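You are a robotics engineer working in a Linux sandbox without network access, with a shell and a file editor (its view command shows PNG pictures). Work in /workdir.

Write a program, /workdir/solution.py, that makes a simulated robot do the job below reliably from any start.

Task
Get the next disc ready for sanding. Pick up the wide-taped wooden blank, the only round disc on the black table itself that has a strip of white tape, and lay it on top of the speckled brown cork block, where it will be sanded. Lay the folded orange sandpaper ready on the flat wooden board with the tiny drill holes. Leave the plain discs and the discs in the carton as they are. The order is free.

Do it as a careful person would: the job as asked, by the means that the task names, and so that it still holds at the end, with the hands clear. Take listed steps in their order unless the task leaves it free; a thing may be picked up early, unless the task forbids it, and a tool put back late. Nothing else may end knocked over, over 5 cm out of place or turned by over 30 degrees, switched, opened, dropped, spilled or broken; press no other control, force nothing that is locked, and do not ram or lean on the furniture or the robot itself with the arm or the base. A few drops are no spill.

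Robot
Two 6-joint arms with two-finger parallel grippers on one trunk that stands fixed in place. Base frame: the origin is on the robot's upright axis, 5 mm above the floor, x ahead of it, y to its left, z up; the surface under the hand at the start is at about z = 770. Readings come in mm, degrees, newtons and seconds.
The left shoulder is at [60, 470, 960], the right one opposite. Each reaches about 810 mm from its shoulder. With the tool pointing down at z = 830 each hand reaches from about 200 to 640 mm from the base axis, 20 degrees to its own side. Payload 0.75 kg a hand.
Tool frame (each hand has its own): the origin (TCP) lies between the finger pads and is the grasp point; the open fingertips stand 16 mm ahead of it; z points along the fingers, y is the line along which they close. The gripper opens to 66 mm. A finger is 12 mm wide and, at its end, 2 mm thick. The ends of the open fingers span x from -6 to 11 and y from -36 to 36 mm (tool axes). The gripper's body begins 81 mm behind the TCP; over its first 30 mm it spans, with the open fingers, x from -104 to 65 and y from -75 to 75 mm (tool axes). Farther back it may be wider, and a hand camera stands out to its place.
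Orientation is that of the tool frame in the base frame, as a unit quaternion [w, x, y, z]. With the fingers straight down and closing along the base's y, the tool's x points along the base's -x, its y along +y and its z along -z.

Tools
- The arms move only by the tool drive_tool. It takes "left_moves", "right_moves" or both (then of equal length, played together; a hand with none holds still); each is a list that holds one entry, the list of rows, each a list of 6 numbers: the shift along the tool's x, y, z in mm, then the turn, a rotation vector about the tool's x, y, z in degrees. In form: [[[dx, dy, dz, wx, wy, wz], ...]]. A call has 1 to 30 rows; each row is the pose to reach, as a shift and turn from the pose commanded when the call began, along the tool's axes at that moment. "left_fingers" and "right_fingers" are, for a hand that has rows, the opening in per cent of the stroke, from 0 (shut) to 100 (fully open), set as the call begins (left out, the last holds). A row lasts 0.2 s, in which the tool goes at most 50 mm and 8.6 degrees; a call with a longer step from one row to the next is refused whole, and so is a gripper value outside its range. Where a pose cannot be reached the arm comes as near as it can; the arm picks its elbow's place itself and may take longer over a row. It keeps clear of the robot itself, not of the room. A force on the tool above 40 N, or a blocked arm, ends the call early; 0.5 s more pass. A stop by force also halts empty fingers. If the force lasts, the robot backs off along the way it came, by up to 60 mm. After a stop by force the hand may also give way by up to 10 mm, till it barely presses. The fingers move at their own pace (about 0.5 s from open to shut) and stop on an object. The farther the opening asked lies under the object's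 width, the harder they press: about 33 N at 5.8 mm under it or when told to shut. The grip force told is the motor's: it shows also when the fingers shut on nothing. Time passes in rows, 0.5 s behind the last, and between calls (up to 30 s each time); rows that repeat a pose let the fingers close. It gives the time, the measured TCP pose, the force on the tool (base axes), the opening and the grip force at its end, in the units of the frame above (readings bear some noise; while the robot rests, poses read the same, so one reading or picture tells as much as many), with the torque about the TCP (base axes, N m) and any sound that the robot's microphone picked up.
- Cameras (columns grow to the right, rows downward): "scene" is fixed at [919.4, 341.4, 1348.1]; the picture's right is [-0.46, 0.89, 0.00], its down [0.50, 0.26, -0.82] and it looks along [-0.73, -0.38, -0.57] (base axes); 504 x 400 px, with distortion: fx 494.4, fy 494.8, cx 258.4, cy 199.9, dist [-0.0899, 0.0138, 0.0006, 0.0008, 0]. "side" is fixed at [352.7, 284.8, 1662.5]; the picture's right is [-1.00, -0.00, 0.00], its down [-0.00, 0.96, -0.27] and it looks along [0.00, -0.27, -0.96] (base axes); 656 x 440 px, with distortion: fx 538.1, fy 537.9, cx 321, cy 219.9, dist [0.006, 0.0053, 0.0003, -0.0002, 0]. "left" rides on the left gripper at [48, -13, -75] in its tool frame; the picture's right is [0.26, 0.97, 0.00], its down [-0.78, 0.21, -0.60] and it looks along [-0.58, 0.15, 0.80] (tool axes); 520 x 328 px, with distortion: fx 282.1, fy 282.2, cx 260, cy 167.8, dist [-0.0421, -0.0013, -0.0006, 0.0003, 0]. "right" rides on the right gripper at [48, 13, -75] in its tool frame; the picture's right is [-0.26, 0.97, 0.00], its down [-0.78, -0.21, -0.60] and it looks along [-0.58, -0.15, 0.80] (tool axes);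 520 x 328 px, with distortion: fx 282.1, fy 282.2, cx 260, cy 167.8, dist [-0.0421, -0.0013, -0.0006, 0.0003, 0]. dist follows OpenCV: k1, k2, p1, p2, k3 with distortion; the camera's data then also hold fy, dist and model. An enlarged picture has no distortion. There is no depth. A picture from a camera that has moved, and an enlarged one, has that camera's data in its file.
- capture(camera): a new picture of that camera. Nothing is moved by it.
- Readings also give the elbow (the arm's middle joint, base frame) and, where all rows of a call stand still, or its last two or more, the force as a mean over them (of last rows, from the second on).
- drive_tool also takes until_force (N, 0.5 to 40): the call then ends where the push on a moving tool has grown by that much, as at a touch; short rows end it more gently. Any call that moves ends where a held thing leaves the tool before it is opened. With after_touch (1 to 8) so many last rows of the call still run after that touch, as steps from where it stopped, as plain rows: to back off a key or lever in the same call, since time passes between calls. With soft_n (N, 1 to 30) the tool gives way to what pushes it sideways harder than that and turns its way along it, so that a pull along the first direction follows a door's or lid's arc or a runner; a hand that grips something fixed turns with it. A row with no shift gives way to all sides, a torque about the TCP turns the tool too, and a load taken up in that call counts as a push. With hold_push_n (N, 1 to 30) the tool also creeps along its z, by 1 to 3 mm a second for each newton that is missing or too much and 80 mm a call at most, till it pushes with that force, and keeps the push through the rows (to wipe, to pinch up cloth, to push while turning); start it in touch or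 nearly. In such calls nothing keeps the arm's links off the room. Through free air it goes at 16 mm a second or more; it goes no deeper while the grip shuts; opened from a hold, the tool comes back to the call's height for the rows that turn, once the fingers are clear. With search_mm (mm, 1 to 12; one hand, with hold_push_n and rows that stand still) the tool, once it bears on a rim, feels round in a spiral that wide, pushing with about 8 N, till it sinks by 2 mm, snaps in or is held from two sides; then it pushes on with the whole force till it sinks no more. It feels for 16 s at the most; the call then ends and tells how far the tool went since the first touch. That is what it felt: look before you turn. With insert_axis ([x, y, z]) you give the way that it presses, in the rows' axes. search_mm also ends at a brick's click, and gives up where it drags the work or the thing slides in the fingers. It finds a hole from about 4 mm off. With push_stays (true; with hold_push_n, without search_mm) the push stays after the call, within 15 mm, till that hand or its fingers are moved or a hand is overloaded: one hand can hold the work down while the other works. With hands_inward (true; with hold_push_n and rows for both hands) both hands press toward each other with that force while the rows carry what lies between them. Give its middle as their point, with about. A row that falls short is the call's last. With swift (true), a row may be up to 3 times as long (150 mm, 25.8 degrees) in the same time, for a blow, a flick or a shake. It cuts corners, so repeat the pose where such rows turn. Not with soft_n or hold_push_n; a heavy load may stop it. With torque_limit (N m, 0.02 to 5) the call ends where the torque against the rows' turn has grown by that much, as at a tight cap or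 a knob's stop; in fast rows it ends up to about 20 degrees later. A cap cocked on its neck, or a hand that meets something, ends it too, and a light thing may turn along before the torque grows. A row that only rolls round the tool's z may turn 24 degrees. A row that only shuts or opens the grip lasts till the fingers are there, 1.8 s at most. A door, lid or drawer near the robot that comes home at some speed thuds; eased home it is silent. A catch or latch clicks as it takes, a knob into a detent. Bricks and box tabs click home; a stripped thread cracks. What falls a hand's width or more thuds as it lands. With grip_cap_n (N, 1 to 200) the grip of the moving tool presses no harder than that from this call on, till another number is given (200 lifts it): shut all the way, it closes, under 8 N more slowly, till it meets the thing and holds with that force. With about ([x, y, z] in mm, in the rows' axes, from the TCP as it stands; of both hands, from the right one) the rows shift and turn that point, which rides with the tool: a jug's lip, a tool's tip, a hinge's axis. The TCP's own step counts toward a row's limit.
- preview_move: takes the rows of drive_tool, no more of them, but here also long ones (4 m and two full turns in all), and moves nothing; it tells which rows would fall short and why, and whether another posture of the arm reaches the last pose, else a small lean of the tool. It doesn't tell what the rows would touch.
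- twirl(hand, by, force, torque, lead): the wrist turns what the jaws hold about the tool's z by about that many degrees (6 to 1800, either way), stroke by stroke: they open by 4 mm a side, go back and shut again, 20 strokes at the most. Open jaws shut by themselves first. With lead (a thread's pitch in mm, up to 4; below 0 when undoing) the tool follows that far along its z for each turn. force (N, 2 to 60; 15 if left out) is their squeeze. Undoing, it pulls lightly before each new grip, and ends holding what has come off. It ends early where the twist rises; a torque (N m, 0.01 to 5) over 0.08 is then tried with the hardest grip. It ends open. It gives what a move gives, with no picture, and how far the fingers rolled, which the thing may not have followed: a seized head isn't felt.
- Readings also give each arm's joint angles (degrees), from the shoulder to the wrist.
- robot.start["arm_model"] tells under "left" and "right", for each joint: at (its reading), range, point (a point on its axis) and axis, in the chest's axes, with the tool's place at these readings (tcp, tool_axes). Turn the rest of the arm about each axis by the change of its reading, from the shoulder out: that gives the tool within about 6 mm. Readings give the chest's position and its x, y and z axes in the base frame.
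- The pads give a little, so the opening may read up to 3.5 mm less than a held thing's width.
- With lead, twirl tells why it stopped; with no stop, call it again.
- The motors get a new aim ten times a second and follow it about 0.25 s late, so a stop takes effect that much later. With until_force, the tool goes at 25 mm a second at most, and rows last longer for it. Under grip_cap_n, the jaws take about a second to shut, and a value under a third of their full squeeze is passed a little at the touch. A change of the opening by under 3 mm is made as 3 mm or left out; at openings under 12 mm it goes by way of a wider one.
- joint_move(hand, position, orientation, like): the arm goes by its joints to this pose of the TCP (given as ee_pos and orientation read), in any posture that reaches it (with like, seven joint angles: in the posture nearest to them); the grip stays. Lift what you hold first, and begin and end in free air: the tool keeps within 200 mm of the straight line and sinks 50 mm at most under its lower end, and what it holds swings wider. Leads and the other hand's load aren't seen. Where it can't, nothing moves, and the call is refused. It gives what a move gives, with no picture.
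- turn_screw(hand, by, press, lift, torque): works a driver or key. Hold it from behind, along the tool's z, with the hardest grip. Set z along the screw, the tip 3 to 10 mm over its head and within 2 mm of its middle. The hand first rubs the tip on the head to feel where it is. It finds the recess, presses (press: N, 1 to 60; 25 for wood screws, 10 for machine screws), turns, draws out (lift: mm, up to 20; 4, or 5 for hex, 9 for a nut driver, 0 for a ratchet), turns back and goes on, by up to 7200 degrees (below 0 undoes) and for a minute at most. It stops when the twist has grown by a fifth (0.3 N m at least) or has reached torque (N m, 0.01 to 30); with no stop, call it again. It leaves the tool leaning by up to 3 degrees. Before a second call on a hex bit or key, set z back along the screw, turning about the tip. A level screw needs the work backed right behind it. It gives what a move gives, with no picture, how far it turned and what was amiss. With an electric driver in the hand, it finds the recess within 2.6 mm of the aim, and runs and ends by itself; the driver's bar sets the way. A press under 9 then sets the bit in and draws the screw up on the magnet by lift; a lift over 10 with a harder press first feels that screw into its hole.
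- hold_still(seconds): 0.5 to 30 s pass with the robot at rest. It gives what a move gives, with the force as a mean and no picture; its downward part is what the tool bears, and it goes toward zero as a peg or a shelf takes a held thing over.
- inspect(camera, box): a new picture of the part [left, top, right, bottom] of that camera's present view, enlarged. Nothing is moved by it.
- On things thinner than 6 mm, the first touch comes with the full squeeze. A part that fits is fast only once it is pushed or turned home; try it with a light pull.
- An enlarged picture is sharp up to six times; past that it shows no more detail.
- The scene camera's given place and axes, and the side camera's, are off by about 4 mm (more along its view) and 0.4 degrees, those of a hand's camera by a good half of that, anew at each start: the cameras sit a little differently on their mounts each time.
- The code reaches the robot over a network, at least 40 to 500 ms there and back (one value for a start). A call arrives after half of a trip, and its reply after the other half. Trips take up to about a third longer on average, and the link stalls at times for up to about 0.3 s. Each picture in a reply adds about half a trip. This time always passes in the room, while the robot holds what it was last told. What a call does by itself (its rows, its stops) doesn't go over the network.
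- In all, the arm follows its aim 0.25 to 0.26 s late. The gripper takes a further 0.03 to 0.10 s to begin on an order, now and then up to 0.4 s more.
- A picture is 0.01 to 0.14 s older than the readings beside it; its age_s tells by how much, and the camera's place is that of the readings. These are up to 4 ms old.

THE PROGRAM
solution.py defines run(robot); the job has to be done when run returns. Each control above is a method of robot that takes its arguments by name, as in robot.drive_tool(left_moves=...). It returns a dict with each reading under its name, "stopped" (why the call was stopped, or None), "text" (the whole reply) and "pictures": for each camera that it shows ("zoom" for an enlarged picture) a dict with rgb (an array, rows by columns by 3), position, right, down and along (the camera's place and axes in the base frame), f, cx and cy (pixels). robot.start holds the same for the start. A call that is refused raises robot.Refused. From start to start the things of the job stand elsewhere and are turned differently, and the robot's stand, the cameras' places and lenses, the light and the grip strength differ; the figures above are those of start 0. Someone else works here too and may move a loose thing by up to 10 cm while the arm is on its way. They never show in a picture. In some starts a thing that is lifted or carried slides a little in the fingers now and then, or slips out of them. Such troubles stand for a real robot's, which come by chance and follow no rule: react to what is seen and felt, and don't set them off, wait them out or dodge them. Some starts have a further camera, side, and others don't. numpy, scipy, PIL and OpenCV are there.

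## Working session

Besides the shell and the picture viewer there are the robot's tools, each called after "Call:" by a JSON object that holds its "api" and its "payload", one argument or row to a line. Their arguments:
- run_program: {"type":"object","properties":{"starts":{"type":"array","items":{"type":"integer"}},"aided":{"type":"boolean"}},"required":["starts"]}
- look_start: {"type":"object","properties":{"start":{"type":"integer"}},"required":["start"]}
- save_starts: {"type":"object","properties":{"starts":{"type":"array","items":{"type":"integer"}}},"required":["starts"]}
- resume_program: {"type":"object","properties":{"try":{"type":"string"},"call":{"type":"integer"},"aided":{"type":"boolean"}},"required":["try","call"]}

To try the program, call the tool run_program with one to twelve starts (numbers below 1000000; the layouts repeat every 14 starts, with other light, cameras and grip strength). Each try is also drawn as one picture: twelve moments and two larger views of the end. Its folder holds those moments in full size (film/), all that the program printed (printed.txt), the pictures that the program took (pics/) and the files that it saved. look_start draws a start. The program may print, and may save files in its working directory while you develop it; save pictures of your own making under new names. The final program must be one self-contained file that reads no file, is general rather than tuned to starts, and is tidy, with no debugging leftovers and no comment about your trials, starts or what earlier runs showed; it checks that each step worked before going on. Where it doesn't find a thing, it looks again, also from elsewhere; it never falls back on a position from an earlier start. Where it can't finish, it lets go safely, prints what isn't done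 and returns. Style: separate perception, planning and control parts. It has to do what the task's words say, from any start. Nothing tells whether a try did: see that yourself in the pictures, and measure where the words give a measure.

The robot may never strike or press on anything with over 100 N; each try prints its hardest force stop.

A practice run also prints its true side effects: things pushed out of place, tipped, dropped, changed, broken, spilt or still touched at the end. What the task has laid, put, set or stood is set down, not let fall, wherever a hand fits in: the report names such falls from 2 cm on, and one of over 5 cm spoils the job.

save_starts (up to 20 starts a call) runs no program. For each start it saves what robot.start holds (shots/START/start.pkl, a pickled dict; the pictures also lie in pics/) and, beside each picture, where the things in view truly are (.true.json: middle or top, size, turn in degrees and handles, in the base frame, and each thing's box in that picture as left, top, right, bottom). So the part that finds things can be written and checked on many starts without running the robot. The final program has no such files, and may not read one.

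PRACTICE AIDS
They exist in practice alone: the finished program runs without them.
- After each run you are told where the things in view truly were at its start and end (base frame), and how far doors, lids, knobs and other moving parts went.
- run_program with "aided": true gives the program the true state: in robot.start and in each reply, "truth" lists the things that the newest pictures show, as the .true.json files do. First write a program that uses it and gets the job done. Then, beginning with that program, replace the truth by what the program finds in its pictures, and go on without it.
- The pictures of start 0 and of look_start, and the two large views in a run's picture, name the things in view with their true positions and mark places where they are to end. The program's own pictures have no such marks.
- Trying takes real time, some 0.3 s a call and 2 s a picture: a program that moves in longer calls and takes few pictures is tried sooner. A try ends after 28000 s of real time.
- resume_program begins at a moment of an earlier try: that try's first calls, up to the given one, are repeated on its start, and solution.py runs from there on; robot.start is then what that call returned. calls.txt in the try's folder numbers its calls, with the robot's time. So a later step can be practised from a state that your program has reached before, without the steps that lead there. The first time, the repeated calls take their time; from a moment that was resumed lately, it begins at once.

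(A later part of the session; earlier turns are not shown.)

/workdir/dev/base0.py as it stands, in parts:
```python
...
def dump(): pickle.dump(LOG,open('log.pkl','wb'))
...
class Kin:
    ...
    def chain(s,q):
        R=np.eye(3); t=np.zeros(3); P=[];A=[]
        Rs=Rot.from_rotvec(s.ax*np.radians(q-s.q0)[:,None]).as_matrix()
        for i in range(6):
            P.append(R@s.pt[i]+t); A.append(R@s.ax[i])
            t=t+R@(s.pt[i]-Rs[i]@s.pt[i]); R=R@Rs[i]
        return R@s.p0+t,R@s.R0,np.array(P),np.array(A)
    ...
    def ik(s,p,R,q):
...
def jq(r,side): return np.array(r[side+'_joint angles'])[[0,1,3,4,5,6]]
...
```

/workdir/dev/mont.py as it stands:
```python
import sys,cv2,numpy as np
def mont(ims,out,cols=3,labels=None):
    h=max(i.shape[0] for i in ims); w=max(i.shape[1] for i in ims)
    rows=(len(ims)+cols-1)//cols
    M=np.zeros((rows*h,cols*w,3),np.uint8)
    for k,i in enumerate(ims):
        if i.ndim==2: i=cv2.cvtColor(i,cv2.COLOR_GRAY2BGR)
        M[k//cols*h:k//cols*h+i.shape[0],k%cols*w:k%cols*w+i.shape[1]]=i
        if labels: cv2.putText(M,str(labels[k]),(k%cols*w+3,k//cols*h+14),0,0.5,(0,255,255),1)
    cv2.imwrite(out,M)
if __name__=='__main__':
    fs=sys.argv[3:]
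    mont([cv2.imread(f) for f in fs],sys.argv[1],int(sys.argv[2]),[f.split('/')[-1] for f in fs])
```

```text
truly, at the end (base frame, mm): wide-taped wooden blank middle [437.0, -64.0, 783.0], turned -85.0 degrees; sanding block middle [452.0, 195.0, 797.0], turned -29.0 degrees; folded sandpaper middle [604.0, -137.0, 792.0], its own corners [[565.0, -121.0, 782.0], [568.0, -129.0, 813.0], [629.0, -110.0, 813.0], [627.0, -102.0, 782.0]], 53% lying open; scrap backing board top [353.0, -110.0, 800.0], turned -76.0 degrees; drill battery middle [300.0, 407.0, 818.0], turned -85.0 degrees; cordless drill middle [396.0, 384.0, 821.0], turned -85.0 degrees; black cash book cover middle [367.0, 439.0, 789.0], turned to -0.0 degrees (shut 0.0, open 175.0); black cash book middle [367.0, 437.0, 786.0], turned -85.0 degrees; wooden key fob middle [525.0, -361.0, 847.0], turned -65.0 degrees; drill torque collar middle [471.0, 436.0, 819.0], turned to 288.0 degrees (shut 0.0, open 288.0); patterned exercise book cover middle [443.0, 441.0, 793.0], turned to -0.0 degrees (shut 0.0, open 175.0); wooden blank middle [512.0, -313.0, 810.0], turned 12.0 degrees; patterned exercise book middle [443.0, 440.0, 791.0], turned -82.0 degrees; white tape strip middle [553.0, -341.0, 853.0], turned -18.0 degrees; chuck sleeve middle [474.0, 467.0, 819.0], turned to 0.0 degrees (shut 0.0, open 180.0); stapled order booklet middle [452.0, 413.0, 783.0], turned -79.0 degrees
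truly, parts that move: drill trigger slides from 0 (shut) to 8 (open) mm: -0 at the start, -0 to -0 on the way, -0 at the end; black cash book cover turns from 0 (shut) to 175 (open) degrees: -0 at the start, -0 to -0 on the way, -0 at the end; drill torque collar turns from 0 (shut) to 288 (open) degrees: 288 at the start, 288 to 288 on the way, 288 at the end; patterned exercise book cover turns from 0 (shut) to 175 (open) degrees: -0 at the start, -0 to -0 on the way, -0 at the end; drill direction switch slides from -3 (shut) to 3 (open) mm: 3 at the start, 3 to 3 on the way, 3 at the end; drill speed slider slides from 0 (shut) to 10 (open) mm: 0 at the start, 0 to 0 on the way, 0 at the end; chuck sleeve turns from 0 (shut) to 180 (open) degrees: 0 at the start, 0 to 0 on the way, 0 at the end
  2. ] rerr [ 0.07 -0.36  0.48] F [-16.5, -16.4, -1.0] M [0.23, -0.36, 0.06] w 66.0 0.1 stop None []
wiggle right t 125.3 cmd [426.5 -83.3 860.5] err [-1.1  1.9 -2.7] rerr [-0.41  0.59 -0.18] F [7.3, 9.9, 2.1] M [-0.29, 0.39, -0.08] w 66.0 0.0 stop None []
pose right t 128.1 cmd [ 521.4 -198.4  913. ] err [  0.    2.6 -11.6] rerr [-0.24  1.07  0.45] F [10.1, 7.6, -6.6] M [-0.08, 0.02, 0.04] w 65.8 0.1 stop None []
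wiggle right t 130.2 cmd [ 523.9 -197.4  946.6] err [ -3.8  -0.2 -15.8] rerr [-0.66  1.73  0.19] F [0.2, 2.7, -8.0] M [-0.17, -0.18, -0.4] w 66.0 0.0 stop None []
wiggle right t 132.1 cmd [ 532.9 -171.4  967.3] err [-1.7 -0.8 -9.3] rerr [-0.24  1.61  0.29] F [-3.9, -3.8, -3.0] M [0.2, 0.26, 0.35] w 66.0 0.0 stop None []
pose right t 133.9 cmd [ 519.6 -215.6  913. ] err [-0.9  4.   5.6] rerr [ 0.43 -0.24  0.03] F [-15.1, -3.6, 0.3] M [-0.06, -0.37, -0.28] w 65.8 0.0 stop None []
wiggle right t 135.8 cmd [ 507.9 -222.7  919.3] err [ 1.2  4.1 -6.2] rerr [0.04 0.87 0.63] F [9.8, 6.8, -3.5] M [-0.11, -0.38, -0.25] w 65.6 0.1 stop None []
pose right t 138.6 cmd [ 506.3 -181.6  913. ] err [ 2.4 -0.5  3.6] rerr [ 0.47  0.05 -0.07] F [1.1, 0.8, 4.8] M [-0.16, 0.17, -0.22] w 66.0 0.2 stop None []
wiggle right t 140.6 cmd [ 500.7 -206.8  903.9] err [-0.1  3.  -6.9] rerr [-0.38  0.61  0.26] F [11.3, 9.0, -4.3] M [0.24, -0.23, 0.18] w 66.0 0.1 stop None []
pose right t 143.6 cmd [ 544.2 -189.2  913. ] err [-1.3  0.7  2.4] rerr [ 0.13 -0.07  0.27] F [-16.0, -5.8, 0.1] M [-0.01, -0.43, -0.14] w 66.0 0.1 stop None []
wiggle right t 145.5 cmd [ 530.6 -173.7  891.8] err [ 1.7 -2.1  4.4] rerr [ 0.49 -0.62 -0.31] F [-7.1, -3.4, 2.1] M [-0.03, -0.33, -0.08] w 66.0 0.0 stop None []
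wiggle right t 147.6 cmd [ 552.4 -186.4  942.2] err [ -4.4  -0.3 -21.1] rerr [-0.81  2.44  0.32] F [-1.7, 0.7, -10.5] M [0.2, -0.37, -0.26] w 66.0 0.1 stop None []
pose right t 151.6 cmd [ 527.  -223.1  913. ] err [  0.    0.8 -12.2] rerr [-0.34  1.7   0.06] F [17.3, 7.2, -3.0] M [-0.15, 0.45, 0.24] w 66.0 0.0 stop None []
wiggle right t 153.3 cmd [ 520.6 -224.6  921.7] err [  0.    1.3 -10.3] rerr [-0.51  0.86  0.57] F [15.5, 8.4, -5.3] M [-0.03, -0.45, -0.09] w 66.0 0.0 stop None []
via right t 155.2 cmd [ 451.5 -261.5 1021.7] err [ 3.   1.1 -6.9] rerr [-0.06  0.61  0.45] F [14.2, 6.9, -1.6] M [0.19, -0.39, -0.15] w 66.0 0.0 stop None []
park right t 158.7 cmd [ 300. -330. 1060.] err [ 0.3  1.4 -7.5] rerr [-0.23  0.92  0.57] F [0.8, 2.2, -8.1] M [0.17, -0.44, 0.0] w 66.0 0.0 stop None []

start 9: the program ran to its end; ended at 166 s after 105 calls; force stops 1, the hardest at 40 N; side effects: blank was pushed out of place; blank was pushed out of place; blank was pushed out of place; picture: runs/004_start9/film.png
truly, at the start (base frame, mm): wide-taped wooden blank middle [352.0, 44.0, 768.0], turned -90.0 degrees; sanding block middle [300.0, 253.0, 781.0], turned 86.0 degrees; folded sandpaper middle [513.0, -42.0, 777.0], its own corners [[476.0, -23.0, 767.0], [477.0, -31.0, 798.0], [540.0, -18.0, 798.0], [538.0, -9.0, 767.0]], 53% lying open; scrap backing board top [274.0, -87.0, 784.0], turned -147.0 degrees; white tape strip middle [447.0, -216.0, 847.0], turned -22.0 degrees; wooden key fob middle [416.0, -240.0, 831.0], turned -73.0 degrees; narrow-taped wooden blank middle [451.0, -224.0, 844.0], turned -87.0 degrees; wooden blank middle [447.0, -186.0, 821.0], turned 9.0 degrees; wooden blank middle [457.0, -235.0, 838.0], turned -49.0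 degrees; scrap backing board middle [274.0, -87.0, 775.0], turned -147.0 degrees; wooden blank middle [466.0, -229.0, 838.0], turned -17.0 degrees; sanded wooden disc middle [491.0, 212.0, 775.0], turned -90.0 degrees; sanded wooden disc middle [491.0, 181.0, 771.0], turned -90.0 degrees; sanded wooden disc middle [485.0, 198.0, 768.0], turned -90.0 degrees; wooden blank middle [457.0, -197.0, 809.0], turned 5.0 degrees; sanded wooden disc middle [507.0, 204.0, 778.0], turned -89.0 degrees
truly, at the end (base frame, mm): wide-taped wooden blank middle [352.0, 44.0, 768.0], turned -90.0 degrees; sanding block middle [300.0, 253.0, 781.0], turned 86.0 degrees; folded sandpaper middle [513.0, -42.0, 777.0], its own corners [[476.0, -23.0, 767.0], [477.0, -31.0, 798.0], [540.0, -18.0, 798.0], [538.0, -9.0, 767.0]], 53% lying open; scrap backing board top [274.0, -87.0, 784.0], turned -147.0 degrees; white tape strip middle [349.0, 46.0, 770.0], turned -86.0 degrees; scrap backing board middle [274.0, -87.0, 775.0], turned -147.0 degrees; wooden blank middle [493.0, 6.0, 768.0], turned -70.0 degrees; sanded wooden disc middle [491.0, 181.0, 771.0], turned -90.0 degrees; sanded wooden disc middle [511.0, 159.0, 773.0], turned -90.0 degrees; sanded wooden disc middle [485.0, 198.0, 768.0], turned -90.0 degrees; sanded wooden disc middle [491.0, 212.0, 775.0], turned -90.0 degrees; sanded wooden disc middle [507.0, 204.0, 778.0], turned -89.0 degrees; sanded wooden disc middle [499.0, 230.0, 771.0], turned -90.0 degrees; wooden key fob middle [426.0, -312.0, 831.0], turned -55.0 degrees; white tape strip middle [450.0, -287.0, 837.0], turned -8.0 degrees; wooden blank middle [405.0, -266.0, 796.0], turned 23.0 degrees
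3] M [0.25, 0.11, 0.27] w 66.1 0.0 stop None []
wiggle right t 148.4 cmd [ 449.6 -121.6  947.7] err [-46.7 -40.3 -27.4] rerr [  2.49   8.16 -28.47] F [6.6, 11.5, -5.5] M [0.3, 0.26, 0.22] w 66.1 0.1 stop None []
wiggle right t 151.0 cmd [ 399.  -100.8  874.6] err [-36.4 -17.7  -7.5] rerr [  3.25   7.17 -29.08] F [-5.1, -10.8, 2.1] M [-0.34, -0.16, -0.22] w 66.1 0.0 stop None []
pose right t 154.5 cmd [ 445.4 -126.5  898. ] err [-57.2 -26.8 -25.5] rerr [-11.88   0.51 -16.76] F [7.8, 10.5, -5.8] M [-0.14, -0.22, -0.32] w 66.1 0.0 stop None []
BAD clock: 154.5
left_ee_pos: [301.8, 66.3, 973.9]
left_orientation: [0.117, -0.196, 0.923, -0.309]
left_wrist_force: [1.1, 0.8, 1.1]
left_moment: [-0.29, -0.13, -0.02]
left_grip_width: 66.1
left_finger_force: 0.1
left_joint angles: [59.7, 2.8, 0.0, 112.1, 176.6, -26.6, -93.9]
left_elbow: [97.3, 406.1, 1256.9]
right_ee_pos: [388.2, -153.3, 872.5]
right_orientation: [0.221, 0.269, 0.89, 0.295]
right_wrist_force: [7.8, 10.5, -5.8]
right_moment: [-0.14, -0.22, -0.32]
right_grip_width: 66.1
right_finger_force: 0.0
right_joint angles: [47.2, 11.9, 0.0, 126.1, -95.9, 7.4, 173.8]
right_elbow: [141.8, -382.1, 1241.1]
right hand out of reach, approached as far as the arm can: row 14 (row 14: joint 6 at its end (1 is at the shoulder); short by 3.0 mm and 4.0 degrees)
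right joints allow a turn about the tool's z of: [0.0, -350.0]
chest position: [-0.1, -0.1, 960.0]
chest axes: [[1.0, 0.0, 0.0], [0.0, 1.0, 0.0], [0.0, 0.0, 1.0]]
stops so far: 2, the hardest at 40 N
wiggle right t 155.8 cmd [ 465.5 -112.   933. ] err [-66.5 -36.2 -50.8] rerr [ -9.41   6.8  -14.4 ] F [-1.5, 1.5, -1.3] M [-0.34, -0.39, -0.09] w 66.1 0.0 stop None []
wiggle right t 156.7 cmd [ 445.4 -121.4  921.2] err [-48.6 -25.3 -37.2] rerr [-17.24  -1.69 -10.48] F [6.3, 8.5, -4.7] M [-0.44, -0.54, 0.13] w 66.1 0.1 stop None []
pose right t 158.7 cmd [ 429.2 -113.2  898. ] err [-47.4 -30.1 -27.2] rerr [-14.41  -0.43 -12.41] F [-6.2, -10.0, 2.3] M [0.32, 0.08, 0.29] w 66.1 0.1 stop None []
wiggle right t 161.3 cmd [ 468.1 -114.2  959.6] err [-48.7 -20.1 -44.2] rerr [-16.42   0.56 -12.17] F [-0.3, -0.3, -8.6] M [0.02, -0.03, 0.12] w 66.1 0.1 stop None []
via right t 163.1 cmd [ 406.9 -167.5 1059.6] err [-54.5  22.  -34.6] rerr [-16.22   0.05 -12.32] F [1.5, 0.1, -8.2] M [0.23, -0.1, 0.3] w 66.1 0.1 stop None []
park right t 165.8 cmd [ 300. -330. 1060.] err [-85.6  53.7   7.7] rerr [-15.66  -0.46 -12.21] F [-0.3, 2.4, -7.0] M [0.28, -0.3, 0.04] w 66.1 0.0 stop None []

start 11: the program ran to its end; ended at 165 s after 109 calls; force stops 0; side effects: none; picture: runs/004_start11/film.png
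truly, at the start (base frame, mm): wide-taped wooden blank middle [380.0, 27.0, 774.0], turned -87.0 degrees; sanding block middle [323.0, 207.0, 787.0], turned 122.0 degrees; folded sandpaper middle [544.0, -52.0, 783.0], its own corners [[506.0, -35.0, 773.0], [508.0, -43.0, 804.0], [570.0, -26.0, 804.0], [568.0, -18.0, 773.0]], 53% lying open; scrap backing board top [362.0, -72.0, 790.0], turned -26.0 degrees; white tape strip middle [485.0, -229.0, 853.0], turned -20.0 degrees; wooden blank middle [484.0, -198.0, 827.0], turned 12.0 degrees; wooden blank middle [473.0, -199.0, 818.0], turned 99.0 degrees; narrow-taped wooden blank middle [489.0, -236.0, 850.0], turned -85.0 degrees; wooden key fob middle [455.0, -254.0, 837.0], turned -70.0 degrees; wooden blank middle [449.0, -205.0, 793.0], turned 85.0 degrees; wooden blank middle [496.0, -247.0, 844.0], turned -47.0 degrees; wooden blank middle [495.0, -209.0, 815.0], turned 7.0 degrees; wooden blank middle [505.0, -241.0, 844.0], turned -15.0 degrees; scrap backing board middle [362.0, -72.0, 781.0], turned -26.0 degrees; wooden blank middle [534.0, -211.0, 848.0], turned 123.0 degrees; wooden blank middle [516.0, -226.0, 833.0], turned -29.0 degrees
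truly, at the end (base frame, mm): wide-taped wooden blank middle [380.0, 27.0, 774.0], turned -87.0 degrees; sanding block middle [323.0, 207.0, 787.0], turned 122.0 degrees; folded sandpaper middle [544.0, -52.0, 783.0], its own corners [[506.0, -35.0, 773.0], [508.0, -43.0, 804.0], [570.0, -26.0, 804.0], [568.0, -18.0, 773.0]], 53% lying open; scrap backing board top [362.0, -72.0, 790.0], turned -26.0 degrees; wooden key fob middle [455.0, -254.0, 837.0], turned -70.0 degrees; white tape strip middle [485.0, -229.0, 853.0], turned -20.0 degrees; narrow-taped wooden blank middle [489.0, -236.0, 850.0], turned -85.0 degrees; shrink-wrapped fob pack middle [449.0, -254.0, 805.0], turned -85.0 degrees; wooden blank middle [496.0, -247.0, 844.0], turned -47.0 degrees; wooden blank middle [505.0, -241.0, 844.0], turned -15.0 degrees; wooden blank middle [473.0, -199.0, 818.0], turned 99.0 degrees; wooden blank middle [484.0, -198.0, 827.0], turned 12.0 degrees; wooden blank middle [517.0, -241.0, 843.0], turned 50.0 degrees; wooden blank middle [449.0, -205.0, 793.0], turned 85.0 degrees; wooden blank middle [527.0, -232.0, 845.0], turned -11.0 degrees; wooden blank middle [516.0, -226.0, 833.0], turned -29.0 degrees
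truly, parts that move: drill trigger slides from 0 (shut) to 8 (open) mm: -0 at the start, -0 to -0 on the way, -0 at the end
-30.   21.2 -14.2] rerr [ 41.42  39.93 -54.85] F [10.6, 10.4, -6.6] M [0.15, -0.39, 0.01] w 66.0 0.0 stop None []
pose right t 150.0 cmd [473.6 -94.  904. ] err [ 5.6 26.1 30.9] rerr [ 41.84  39.47 -54.51] F [-9.6, -8.7, -0.4] M [0.09, -0.15, 0.07] w 66.0 0.1 stop None []
wiggle right t 151.7 cmd [463.5 -93.7 927.8] err [16.4 12.   8.5] rerr [ 40.06  40.21 -55.48] F [4.6, 4.3, -6.9] M [0.06, -0.06, -0.02] w 66.0 0.2 stop None []
wiggle right t 153.7 cmd [ 487.4 -109.6  882.4] err [-16.7  46.3  30.6] rerr [ 42.13  39.18 -54.69] F [2.5, 1.5, 5.7] M [-0.37, 0.29, 0.08] w 66.0 0.1 stop None []
pose right t 154.8 cmd [ 453.2 -105.4  904. ] err [12.8 41.7 22.6] rerr [ 35.27  39.64 -51.56] F [16.5, 12.6, 0.1] M [-0.73, -0.05, 0.43] w 66.0 0.0 stop None []
BAD clock: 154.8
left_ee_pos: [223.6, 244.7, 1088.6]
left_orientation: [0.024, -0.14, 0.99, 0.002]
left_wrist_force: [0.7, 1.4, -9.8]
left_moment: [-0.28, -0.31, 0.0]
left_grip_width: 66.0
left_finger_force: 0.0
left_joint angles: [55.8, -15.8, 0.0, 101.4, -2.6, 93.4, 71.8]
left_elbow: [46.0, 489.9, 1265.1]
right_ee_pos: [466.0, -63.7, 926.6]
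right_orientation: [-0.003, 0.748, 0.554, 0.366]
right_wrist_force: [16.5, 12.6, 0.1]
right_moment: [-0.73, -0.05, 0.43]
right_grip_width: 66.0
right_finger_force: 0.0
right_joint angles: [47.5, 23.5, 0.0, 94.1, -20.3, 21.2, 170.7]
right_elbow: [178.2, -341.9, 1211.0]
right hand out of reach, approached as far as the arm can: row 3 (row 3: joint 6 at its end (1 is at the shoulder); short by 6.0 mm and 3.0 degrees)
right joints allow a turn about the tool's z of: [0.0, -350.0]
chest position: [-0.2, 0.0, 959.9]
chest axes: [[1.0, 0.0, 0.0], [0.0, 1.0, 0.0], [0.0, 0.0, 1.0]]
wiggle right t 156.9 cmd [ 442.9 -118.8  898.8] err [ 6.7 23.5 13.5] rerr [ 11.97  13.7  -17.99] F [13.5, 14.2, 1.9] M [-0.94, -0.56, 0.34] w 66.0 0.1 stop None []
pose right t 159.4 cmd [ 473.1 -116.8  904. ] err [ 2.8 10.  17.3] rerr [ 17.14  16.24 -21.14] F [-15.2, -8.9, 0.9] M [0.08, -0.38, -0.11] w 66.0 0.0 stop None []
wiggle right t 160.8 cmd [ 482.6 -113.9  908.4] err [ 3.1  6.3 14.2] rerr [ 17.26  16.43 -21.26] F [-13.8, -9.6, -1.1] M [0.25, -0.27, -0.21] w 66.0 0.1 stop None []
via right t 162.6 cmd [ 419.2 -167.4 1008.4] err [14.6  1.5  5.1] rerr [ 16.33  16.88 -20.97] F [13.6, 10.4, -0.7] M [0.22, -0.29, -0.12] w 66.0 0.2 stop None []
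park right t 164.8 cmd [ 300. -330. 1060.] err [-25.7  38.    8.7] rerr [ 16.82  16.24 -20.88] F [6.2, 3.7, -0.5] M [0.16, -0.39, -0.15] w 66.0 0.2 stop None []

start 12: the program ran to its end; ended at 172 s after 106 calls; force stops 0; side effects: blank was pushed out of place; blank was pushed out of place; carton was pushed out of place; blank was pushed out of place; blank was pushed out of place; picture: runs/004_start12/film.png
truly, at the start (base frame, mm): wide-taped wooden blank middle [417.0, -4.0, 779.0], turned -84.0 degrees; sanding block middle [414.0, 136.0, 793.0], turned -155.0 degrees; folded sandpaper middle [584.0, -72.0, 788.0], its own corners [[546.0, -57.0, 778.0], [548.0, -65.0, 809.0], [609.0, -46.0, 809.0], [607.0, -38.0, 778.0]], 53% lying open; scrap backing board top [428.0, -121.0, 796.0], turned 90.0 degrees; scrap backing board middle [428.0, -121.0, 787.0], turned 90.0 degrees; white tape strip middle [413.0, -2.0, 781.0], turned -80.0 degrees; sanded wooden disc middle [538.0, 178.0, 786.0], turned -84.0 degrees; sanded wooden disc middle [533.0, 164.0, 779.0], turned -84.0 degrees; sanded wooden disc middle [540.0, 147.0, 782.0], turned -84.0 degrees; sanded wooden disc middle [555.0, 172.0, 789.0], turned -84.0 degrees; sanded wooden disc middle [544.0, 197.0, 782.0], turned -84.0 degrees; sanded wooden disc middle [562.0, 127.0, 784.0], turned -84.0 degrees; white tape strip middle [537.0, -252.0, 858.0], turned -16.0 degrees; wooden blank middle [523.0, -224.0, 823.0], turned 102.0 degrees; wooden key fob middle [508.0, -279.0, 842.0], turned -67.0 degrees; wooden blank middle [534.0, -222.0, 832.0], turned 15.0 degrees
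truly, at the end (base frame, mm): wide-taped wooden blank middle [417.0, -4.0, 779.0], turned -84.0 degrees; sanding block middle [414.0, 136.0, 793.0], turned -155.0 degrees; folded sandpaper middle [584.0, -72.0, 788.0], its own corners [[546.0, -57.0, 778.0], [548.0, -65.0, 809.0], [609.0, -46.0, 809.0], [607.0, -38.0, 778.0]], 53% lying open; scrap backing board top [428.0, -121.0, 796.0], turned 90.0 degrees; wooden key fob middle [480.0, -341.0, 842.0], turned -55.0 degrees; drill battery middle [269.0, 464.0, 813.0], turned -84.0 degrees; cordless drill middle [365.0, 444.0, 817.0], turned -84.0 degrees; white tape strip middle [504.0, -317.0, 847.0], turned -8.0 degrees; narrow-taped wooden blank middle [509.0, -324.0, 845.0], turned -75.0 degrees; wooden blank middle [461.0, -295.0, 806.0], turned 19.0 degrees; drill trigger middle [392.0, 475.0, 814.0], slid to -0.0 (shut 0.0, open 8.0); wooden blank middle [461.0, -294.0, 803.0], turned 114.0 degrees; shrink-wrapped fob pack middle [479.0, -340.0, 810.0], turned -68.0 degrees; wooden blank middle [519.0, -320.0, 839.0], turned -35.0 degrees; wooden blank middle [463.0, -294.0, 797.0], turned 110.0 degrees; wooden blank middle [523.0, -312.0, 840.0], turned -4.0 degrees
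truly, parts that move: drill direction switch slides from -3 (shut) to 3 (open) mm: 3 at the start, 3 to 3 on the way, 3 at the end; drill trigger slides from 0 (shut) to 8 (open) mm: -0 at the start, -0 to -0 on the way, -0 at the end; drill speed slider slides from 0 (shut) to 10 (open) mm: 0 at the start, 0 to 0 on the way, 0 at the end; black cash book cover turns from 0 (shut) to 175 (open) degrees: -0 at the start, -0 to -0 on the way, -0 at the end; drill torque collar turns from 0 (shut) to 288 (open) degrees: 288 at the start, 288 to 288 on the way, 288 at the end; patterned exercise book cover turns from 0 (shut) to 175 (open) degrees: -0 at the start, -0 to -0 on the way, -0 at the end
35. ] err [ -4.   -1.9 -21.7] rerr [-1.06  2.18  0.25] F [-0.4, 1.3, -9.4] M [0.0, -0.28, -0.03] w 66.0 0.0 stop None []
wiggle right t 141.7 cmd [ 512.9 -131.1  895.4] err [ 1.2 -1.1 -1.7] rerr [ 0.45  0.74 -0.29] F [10.2, 5.0, 2.5] M [-0.08, 0.34, 0.04] w 66.0 0.1 stop None []
pose right t 143.9 cmd [ 539.8 -135.8  909. ] err [-2.2 -2.5  0.8] rerr [ 0.41  0.47 -0.43] F [-10.7, -7.6, 2.4] M [-0.12, 0.34, -0.12] w 66.0 0.0 stop None []
wiggle right t 145.9 cmd [ 537.5 -165.4  899.5] err [ -2.    3.  -10.2] rerr [0.03 1.52 0.09] F [15.0, 11.3, -2.3] M [-0.22, 0.38, -0.16] w 65.8 0.1 stop None []
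wiggle right t 147.5 cmd [ 531.2 -172.3  885.3] err [-4.3  0.3 -4.2] rerr [ 0.29  0.65 -0.  ] F [-12.8, -7.2, -2.1] M [0.11, -0.32, 0.09] w 66.0 0.0 stop None []
pose right t 149.5 cmd [ 562.6 -148.5  909. ] err [-3.2  1.3  1.1] rerr [ 0.21  0.31 -0.04] F [-18.5, -6.9, 2.0] M [-0.1, -0.27, -0.19] w 66.0 0.0 stop None []
wiggle right t 151.0 cmd [ 564.4 -157.5  913.4] err [-0.3  2.3 -2.8] rerr [0.27 0.64 0.14] F [5.0, 2.0, 0.3] M [0.08, 0.02, -0.02] w 66.0 0.1 stop None []
wiggle right t 153.1 cmd [ 530.6 -137.3  891.5] err [2.  0.8 7.5] rerr [ 0.77 -0.36 -0.14] F [0.5, 0.7, 4.1] M [0.11, -0.22, -0.27] w 66.0 0.0 stop None []
pose right t 155.5 cmd [ 518.1 -155.2  909. ] err [4.8 0.5 1.1] rerr [-0.03 -0.15  0.19] F [13.9, 5.2, -4.7] M [-0.33, 0.46, 0.53] w 66.0 0.1 stop None []
wiggle right t 157.5 cmd [ 544.1 -153.3  944.3] err [ -4.8   2.  -12.6] rerr [-0.11  1.69  0.24] F [-4.4, -1.7, 0.5] M [0.13, 0.09, 0.07] w 66.0 0.0 stop None []
wiggle right t 159.7 cmd [ 509.6 -177.   884.3] err [ 6.5  7.9 22.5] rerr [ 1.14 -2.71  0.78] F [9.6, 10.2, 4.9] M [-1.36, 1.01, -0.01] w 66.0 0.0 stop None []
pose right t 162.3 cmd [ 553.9 -153.6  909. ] err [-3.7  1.9  2.2] rerr [0.45 0.24 0.13] F [-15.8, -6.2, 0.7] M [-0.03, -0.02, 0.04] w 66.0 0.1 stop None []
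wiggle right t 164.1 cmd [ 579.8 -152.   917.2] err [-4.   2.1  1.6] rerr [0.43 0.45 0.19] F [-20.3, -6.5, 0.2] M [-0.08, -0.34, -0.19] w 66.0 0.1 stop None []
wiggle right t 165.7 cmd [ 577.9 -169.3  912.1] err [-3.2  5.5 -3.6] rerr [ 0.48  1.1  -0.18] F [-7.0, -1.7, -0.1] M [0.03, -0.08, -0.21] w 65.8 0.0 stop None []
via right t 167.5 cmd [ 500.2 -214.4 1012.1] err [  3.3   3.6 -10.6] rerr [0.21 1.34 0.27] F [17.9, 8.8, -0.3] M [0.17, -0.24, -0.18] w 66.0 0.1 stop None []
park right t 171.9 cmd [ 300. -330. 1060.] err [ 2.7  2.1 -2.6] rerr [0.46 0.34 0.23] F [12.2, 8.6, 5.7] M [0.07, -0.37, 0.07] w 66.0 0.0 stop None []
```

```bash
cd /workdir/dev; python3 -c "import matplotlib; print(matplotlib.__version__)"; cat > fric.py <<'E'
from base0 import *
import glob
np.set_printoptions(suppress=True,linewidth=200,precision=2)
D=[]
for s0 in [0,1,2,4,6,9,11,12]:
    L=pickle.load(open(f'../runs/004_start{s0}/log.pkl','rb'))
    st=L[0][1]; K={s:Kin(st,s) for s in('left','right')}
    prev={s:jq(st,s) for s in K}; bad=set()
    for tag,r,kw in L:
        if 'side' in kw:
            s=kw['side']; q=jq(r,s)
            if any('out of reach' in k for k in r) or r['stopped']: bad.add(s)
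            if s in bad: continue
            if s=='right' and kw['p'][0]>445: bad.add(s); continue
            qc=K[s].ik(kw['p'],kw['R'],q)
            p,R,P,A=K[s].chain(q)
            if qc is not None: D.append((s0,s,q,q-prev[s],qc-q,P,A,p))
            prev[s]=q
pickle.dump(D,open('fric.pkl','wb'))
for s0 in [0,1,2,4,6,9,11,12]:
  for s in('left','right'):
    d=[x for x in D if x[0]==s0 and x[1]==s]
    dq=np.array([x[3] for x in d]); lag=np.array([x[4] for x in d])
    print(s0,s[0],len(d),end=' ')
    for j in range(6):
        a=lag[dq[:,j]>0.5,j]; b=lag[dq[:,j]<-0.5,j]
        f=lambda a: '%5.2f(%.2f)'%(a.mean(),a.std()) if len(a) else '     -     '
        print('|',f(b),f(a),end='')
    print()
E
python3 fric.py
```

```text
0 l 33 | -0.05(0.25)  0.15(0.08)| -1.70(0.41)  0.37(0.09)| -0.15(0.36)  0.47(0.20)|  0.03(1.07)  0.25(0.93)| -0.46(0.26)  0.05(0.24)| -0.44(1.18)  0.32(0.41)
0 r 19 | -0.04(0.16)  0.01(0.06)| -1.40(0.55)  0.35(0.31)| -0.03(0.55)  0.46(0.47)| -0.01(0.12)  0.26(0.15)| -0.29(0.27) -0.04(0.38)| -0.23(0.25)  0.10(0.14)
1 l 24 | -0.06(0.14)  0.09(0.07)| -1.44(0.36)  0.59(0.14)| -0.46(0.28)  0.09(0.26)| -0.00(0.23) -0.01(0.28)| -0.25(0.24)  0.35(0.11)| -0.06(0.22)  0.02(0.39)
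1 r 16 | -0.23(0.11)  0.09(0.06)| -1.59(0.81)  0.36(0.09)| -0.31(0.32)  0.45(0.31)|  0.41(0.17)  0.54(0.09)| -0.31(0.24) -0.02(0.29)| -0.23(0.21)  0.01(0.20)
2 l 36 |  0.01(0.31)  0.13(0.06)| -1.73(0.64)  0.65(0.15)| -0.20(0.24)  0.45(0.43)| -0.14(0.16)  0.03(0.31)| -0.26(0.32)  0.06(0.34)| -0.15(0.22)  0.24(0.23)
2 r 17 | -0.29(0.10)  0.05(0.07)| -1.56(0.47)  0.56(0.19)| -0.65(0.23)  0.50(0.24)|  0.46(0.22)  0.53(0.10)| -0.21(0.25)  0.14(0.15)| -0.46(0.20) -0.12(0.12)
4 l 38 | -0.11(0.11)  0.06(0.14)| -1.40(0.65)  0.50(0.11)| -0.34(0.21)  0.26(0.29)|  0.05(0.30)  0.32(0.22)| -0.34(0.17)  0.07(0.22)| -0.22(0.30)  0.07(0.23)
4 r 13 | -0.10(0.13)  0.15(0.06)| -1.74(0.78)  0.33(0.45)| -0.02(0.73)  0.46(0.23)|  0.05(0.13)  0.29(0.11)| -0.32(0.11) -0.03(0.51)| -0.20(0.15)  0.21(0.18)
6 l 34 | -0.07(0.17)  0.09(0.10)| -1.50(0.60)  0.27(0.45)|  0.00(0.77)  0.20(0.46)| -0.18(0.34)  0.16(0.28)| -0.38(0.42) -0.05(0.40)| -0.06(0.44)  0.01(0.36)
6 r 19 | -0.09(0.10)  0.10(0.20)| -1.56(0.36)  0.52(0.16)| -0.09(0.31)  0.58(0.19)| -0.03(0.17)  0.30(0.21)| -0.67(0.27)  0.03(0.20)| -0.19(0.19)  0.14(0.27)
9 l 25 | -0.13(0.11)  0.02(0.08)| -1.44(0.40)  0.66(0.13)| -0.35(0.22)  0.59(0.16)|  0.25(0.16)  0.45(0.27)| -0.45(0.34) -0.12(0.08)| -0.53(0.36) -0.11(0.19)
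9 r 7 | -0.46(0.59) -0.31(0.31)| -0.63(0.00)  0.60(0.18)| -0.43(0.23)  0.05(0.00)| -0.09(0.00)  0.16(0.09)| -0.48(0.14)  0.10(0.23)|  0.12(0.37)  0.22(0.68)
11 l 35 | -0.21(0.05)  0.09(0.05)| -1.50(0.70)  0.48(0.12)| -0.43(0.18)  0.40(0.19)|  0.69(0.59)  0.69(0.77)| -0.29(0.22)  0.17(0.26)| -0.64(0.83) -0.19(0.55)
11 r 24 | -0.15(0.07)  0.02(0.10)| -1.42(0.53)  0.55(0.17)| -0.34(0.35)  0.35(0.18)|  0.09(0.59)  0.39(0.31)| -0.18(0.31) -0.02(0.23)| -0.20(0.62) -0.01(0.20)
12 l 30 | -0.10(0.10)  0.12(0.14)| -1.84(0.37)  0.34(0.18)| -0.20(0.32)  0.55(0.33)| -6.90(15.54)  0.10(0.22)| -0.25(0.29) -0.20(0.20)| -0.18(0.24)  6.05(14.68)
12 r 19 | -0.12(0.09)  0.12(0.07)| -1.87(0.48)  0.46(0.12)| -0.31(0.34)  0.65(0.21)| -0.36(0.07) -0.04(0.15)| -0.35(0.29) -0.02(0.14)| -0.20(0.19)  0.08(0.22)Traceback (most recent call last):
  File "<string>", line 1, in <module>
    import matplotlib; print(matplotlib.__version__)
    ^^^^^^^^^^^^^^^^^
ModuleNotFoundError: No module named 'matplotlib'
```

```bash
cd /workdir/dev; cat > fric2.py <<'E'
import pickle,numpy as np
np.set_printoptions(suppress=True,linewidth=200,precision=2)
D=pickle.load(open('fric.pkl','rb'))
q=np.array([x[2] for x in D]);dq=np.array([x[3] for x in D]);lag=np.array([x[4] for x in D]);P=np.array([x[5] for x in D]);A=np.array([x[6] for x in D]);p=np.array([x[7] for x in D])
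ids=[(x[0],x[1]) for x in D]
def lever(j,X): return np.einsum('ij,ij->i',np.cross(X-P[:,j],[0,0,-1.]),A[:,j])/1000
def rfit(X,y):
    w=np.ones(len(y))
    for _ in range(20):
        c=np.linalg.lstsq(X*w[:,None],y*w,rcond=None)[0]; r=y-X@c; s=1.48*np.median(abs(r)); w=1/np.sqrt(1+(r/2/s)**2)
    return c,r,s
for j in range(6):
  for sg in(-1,1):
    m=sg*dq[:,j]>0.5
    X=np.c_[np.ones(len(q)),lever(j,P[:,2])*(j==1),lever(j,P[:,4])*(j in(1,2)),(lever(j,p)-lever(j,P[:,4]))*(0<j<5)]
    c,r,s=rfit(X[m],lag[m,j]); print(j+1,sg,m.sum(),c,'mad',round(s,3),'std',r.std().round(3))
    X=np.c_[X,np.delete(lag,j,1)[:,:2]]
    c,r,s=rfit(X[m],lag[m,j]); print('     +others',c,'mad',round(s,3),'std',r.std().round(3))
for i in range(33): print(q[i],dq[i],lag[i],lever(1,P[:,4])[i].round(2))
E
python3 fric2.py
```

```text
1 -1 145 [-0.14  0.    0.    0.  ] mad 0.102 std 0.2
     +others [-0.13  0.    0.    0.    0.01  0.02] mad 0.107 std 0.2
1 1 160 [0.09 0.   0.   0.  ] mad 0.102 std 0.126
     +others [ 0.08 -0.    0.    0.   -0.01  0.02] mad 0.094 std 0.123
2 -1 121 [-0.13 -3.14 -1.92 -0.58] mad 0.197 std 0.365
     +others [ 0.51 -0.77 -4.   -1.35  0.17 -0.25] mad 0.173 std 0.331
2 1 138 [ 1.26 -1.48 -0.87  0.03] mad 0.188 std 0.22
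     +others [ 1.34  1.25 -2.42  0.29 -0.03 -0.36] mad 0.165 std 0.157
3 -1 189 [-1.87  0.    5.2   1.47] mad 0.291 std 0.417
     +others [-1.67  0.    4.59  0.98  0.12 -0.08] mad 0.289 std 0.405
3 1 149 [ 0.8   0.   -1.41  0.54] mad 0.312 std 0.338
     +others [ 0.34 -0.   -0.17  0.69 -0.17 -0.09] mad 0.293 std 0.329
4 -1 164 [ 0.05  0.    0.   -0.33] mad 0.298 std 4.791
     +others [ 0.05 -0.    0.   -0.15 -0.36 -0.02] mad 0.313 std 4.779
4 1 162 [0.26 0.   0.   0.19] mad 0.263 std 0.492
     +others [ 0.23  0.    0.    0.05 -0.54  0.01] mad 0.259 std 0.471
5 -1 180 [-0.27  0.    0.   -1.63] mad 0.297 std 0.296
     +others [-0.25  0.    0.   -1.51  0.24  0.03] mad 0.268 std 0.29
5 1 159 [ 0.08  0.    0.   -1.51] mad 0.29 std 0.295
     +others [ 0.1   0.    0.   -1.37  0.13  0.03] mad 0.291 std 0.291
6 -1 174 [-0.24  0.    0.    0.  ] mad 0.222 std 0.554
     +others [-0.2  -0.    0.    0.    0.44  0.02] mad 0.227 std 0.543
6 1 181 [0.08 0.   0.   0.  ] mad 0.256 std 4.551
     +others [ 0.07 -0.    0.    0.    0.66 -0.01] mad 0.232 std 4.528
[ 29.6 -14.2 105.8   0.3  89.1  29.5] [-20.5 -20.4  23.1   0.4  -2.7 -20.5] [ 0.63 -1.11  0.51 -0.27 -0.06  0.66] 0.28
[ 29.9 -14.9 106.7   0.5  88.3  29.8] [-22.7 -35.   33.9   0.3   0.4 -22.6] [ 0.31 -0.45 -0.36 -0.47  0.74  0.39] 0.28
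[56.7 17.8 85.3  1.4 71.2 53. ] [ 27.1  32.  -20.5   1.1 -17.9  23.5] [ 0.25  0.4  -0.32  0.05 -0.66  0.02] 0.44
[56.9 39.8 68.2  1.4 66.3 53.1] [  0.2  22.  -17.1   0.   -4.9   0.1] [ 0.15  0.38 -0.35  0.09 -0.6  -0.11] 0.52
[55.  39.8 70.5  3.5 67.4 51.8] [-1.9  0.   2.3  2.1  1.1 -1.3] [-0.11 -0.25  0.57  0.15  0.05 -0.25] 0.52
[ 55.7  45.   59.8   0.1  74.9 -16.7] [  0.7   5.2 -10.7  -3.4   7.5 -68.5] [ 0.17  0.56 -0.55 -0.09  0.25  0.  ] 0.54
[ 56.4  44.6  61.4  -0.9  79.6 -20.1] [ 0.7 -0.4  1.6 -1.   4.7 -3.4] [ 0.13 -1.74  0.14  0.08  0.02 -0.2 ] 0.54
[ 55.6  48.3  58.8   4.5  75.4 -16.3] [-0.8  3.7 -2.6  5.4 -4.2  3.8] [-0.1   0.18 -0.02  0.43 -0.58 -0.01] 0.55
[54.4 47.4 57.7 -0.2 76.8 -9.4] [-1.2 -0.9 -1.1 -4.7  1.4  6.9] [-0.22 -1.85 -0.82  0.04  0.46 -0.02] 0.55
[56.2 44.6 57.1  0.5 73.8 -6.5] [ 1.8 -2.8 -0.6  0.7 -3.   2.9] [ 0.28 -1.9   0.06  0.09 -0.27  0.31] 0.55
[54.6 44.6 57.1 -3.2 82.1 -7.7] [-1.6  0.   0.  -3.7  8.3 -1.2] [-0.06 -0.55  0.76 -0.12 -0.12 -0.21] 0.55
[  51.4   36.2   71.6    1.9   66.3 -100.4] [ -3.2  -8.4  14.5   5.1 -15.8 -92.7] [-0.25 -1.83  0.49  0.41 -0.23 -0.5 ] 0.51
[  51.3   36.2   68.9    0.5   62.3 -104.6] [-0.1  0.  -2.7 -1.4 -4.  -4.2] [-0.16 -1.1  -0.32  0.09 -0.5  -0.06] 0.51
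[  52.5   37.3   68.8   -1.    67.5 -104.9] [ 1.2  1.1 -0.1 -1.5  5.2 -0.3] [ 0.23  0.43 -0.5   0.04  0.27  0.06] 0.52
[54.6 41.4 66.4 -0.8 69.2 22.7] [  2.1   4.1  -2.4   0.2   1.7 127.6] [-0.01  0.36 -0.02  0.33 -0.44 -0.24] 0.53
[52.7 41.4 62.3  2.5 67.7 25.2] [-1.9  0.  -4.1  3.3 -1.5  2.5] [-0.05 -1.2   0.68  0.14 -1.12  0.03] 0.53
[ 50.5  33.9  78.3   4.7  58.7 -50.5] [ -2.2  -7.5  16.    2.2  -9.  -75.7] [-0.07 -1.91  0.74  0.08 -0.39 -0.19] 0.49
[ 50.5  33.8  82.7   2.4  62.1 -49.9] [ 0.  -0.1  4.4 -2.3  3.4  0.6] [ 0.11 -1.69  0.39 -0.06  0.05  0.3 ] 0.48
[ 52.3  33.2  83.    3.6  58.8 -47. ] [ 1.8 -0.6  0.3  1.2 -3.3  2.9] [ 0.27 -1.67  0.37  0.03 -0.3   0.37] 0.48
[57.2 35.1 75.1 -1.7 60.7 91.3] [  4.9   1.9  -7.9  -5.3   1.9 138.3] [ 0.16  0.28 -0.02  0.03 -0.28  0.37] 0.5
[56.9 33.9 75.7  1.8 59.8 89.4] [-0.3 -1.2  0.6  3.5 -0.9 -1.9] [-0.07 -1.72  0.08  0.04 -0.01  0.02] 0.5
[47.8 38.3 84.2 30.6 10.6 25.8] [ -9.1   4.4   8.5  28.8 -49.2 -63.6] [-0.34  0.34  0.61  2.48 -0.63 -2.71] 0.49
[48.  37.1 86.5 35.  13.5 21.9] [ 0.2 -1.2  2.3  4.4  2.9 -3.9] [ 0.11 -1.82  0.48  0.24 -0.07 -0.45] 0.48
[47.2 37.1 86.8 35.6  8.7 25. ] [-0.8  0.   0.3  0.6 -4.8  3.1] [-0.08 -1.55  0.59 -0.55 -0.39  0.66] 0.48
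[ 57.2  40.2  86.8 -90.8  16.2 108.3] [  10.     3.1    0.  -126.4    7.5   83.3] [ 0.16  0.42  0.22 -1.94  0.34  1.44] 0.48
[ 55.7  42.8  83.  -89.6  18.6 106.9] [-1.5  2.6 -3.8  1.2  2.4 -1.4] [-0.17  0.34 -0.05 -1.64  0.24  1.56] 0.49
[ 56.9  43.1  77.5 -52.   21.8  65.8] [  1.2   0.3  -5.5  37.6   3.2 -41.1] [ 0.13  0.3  -0.43  0.22  0.25 -0.11] 0.51
[48.1 43.  82.5 25.7  6.9 38.3] [ -8.8  -0.1   5.   77.7 -14.9 -27.5] [-0.21 -2.02  0.66  2.4  -0.38 -2.32] 0.49
[49.2 41.2 82.6 21.8  4.4 37.1] [ 1.1 -1.8  0.1 -3.9 -2.5 -1.2] [ 0.   -2.12 -0.16  3.08 -0.53 -3.21] 0.49
[48.1 40.  85.9 26.2  9.  35. ] [-1.1 -1.2  3.3  4.4  4.6 -2.1] [-0.13 -2.13  0.71  0.19  0.09 -0.1 ] 0.48
[ 58.5  44.   71.4 -46.9  32.6 -31.9] [ 10.4   4.  -14.5 -73.1  23.6 -66.9] [ 0.14  0.35  0.23 -0.71 -0.37  0.6 ] 0.52
[ 60.6  44.2  71.7 -47.8  29.7 -29.6] [ 2.1  0.2  0.3 -0.9 -2.9  2.3] [ 0.1   0.5   0.4  -0.05 -0.69  0.22] 0.52
[ 62.   20.6  96.2 -47.6  30.9 -29.2] [  1.4 -23.6  24.5   0.2   1.2   0.4] [ 0.14 -1.78  0.39  0.65  0.02 -0.49] 0.43
```

```bash
cd /workdir/dev; python3 - <<'E'
import pickle,cv2,numpy as np
from mont import mont
ims=[];lab=[];ims2=[];lab2=[]
for s0 in [1,2,4,6,9,11,12]:
    L=pickle.load(open(f'../runs/004_start{s0}/log.pkl','rb'))
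    H=[(r,kw) for t,r,kw in L if t=='hand']
    for i in (1,8,14,20):
        r,kw=H[i]; ims.append(r['pictures'][kw['cam']]['rgb'][:,:,::-1]); lab.append(f'{s0} {i}')
    if s0 in (1,2,6,11):
      for t,r,kw in L:
        if t.startswith('z150'): ims2.append(r['pictures']['zoom']['rgb'][:,:,::-1]); lab2.append(f'{s0} {t}')
mont(ims[:20],'m.png',4,lab); mont(ims2,'m2.png',4,lab2)
E
```

```text
(no output)
```

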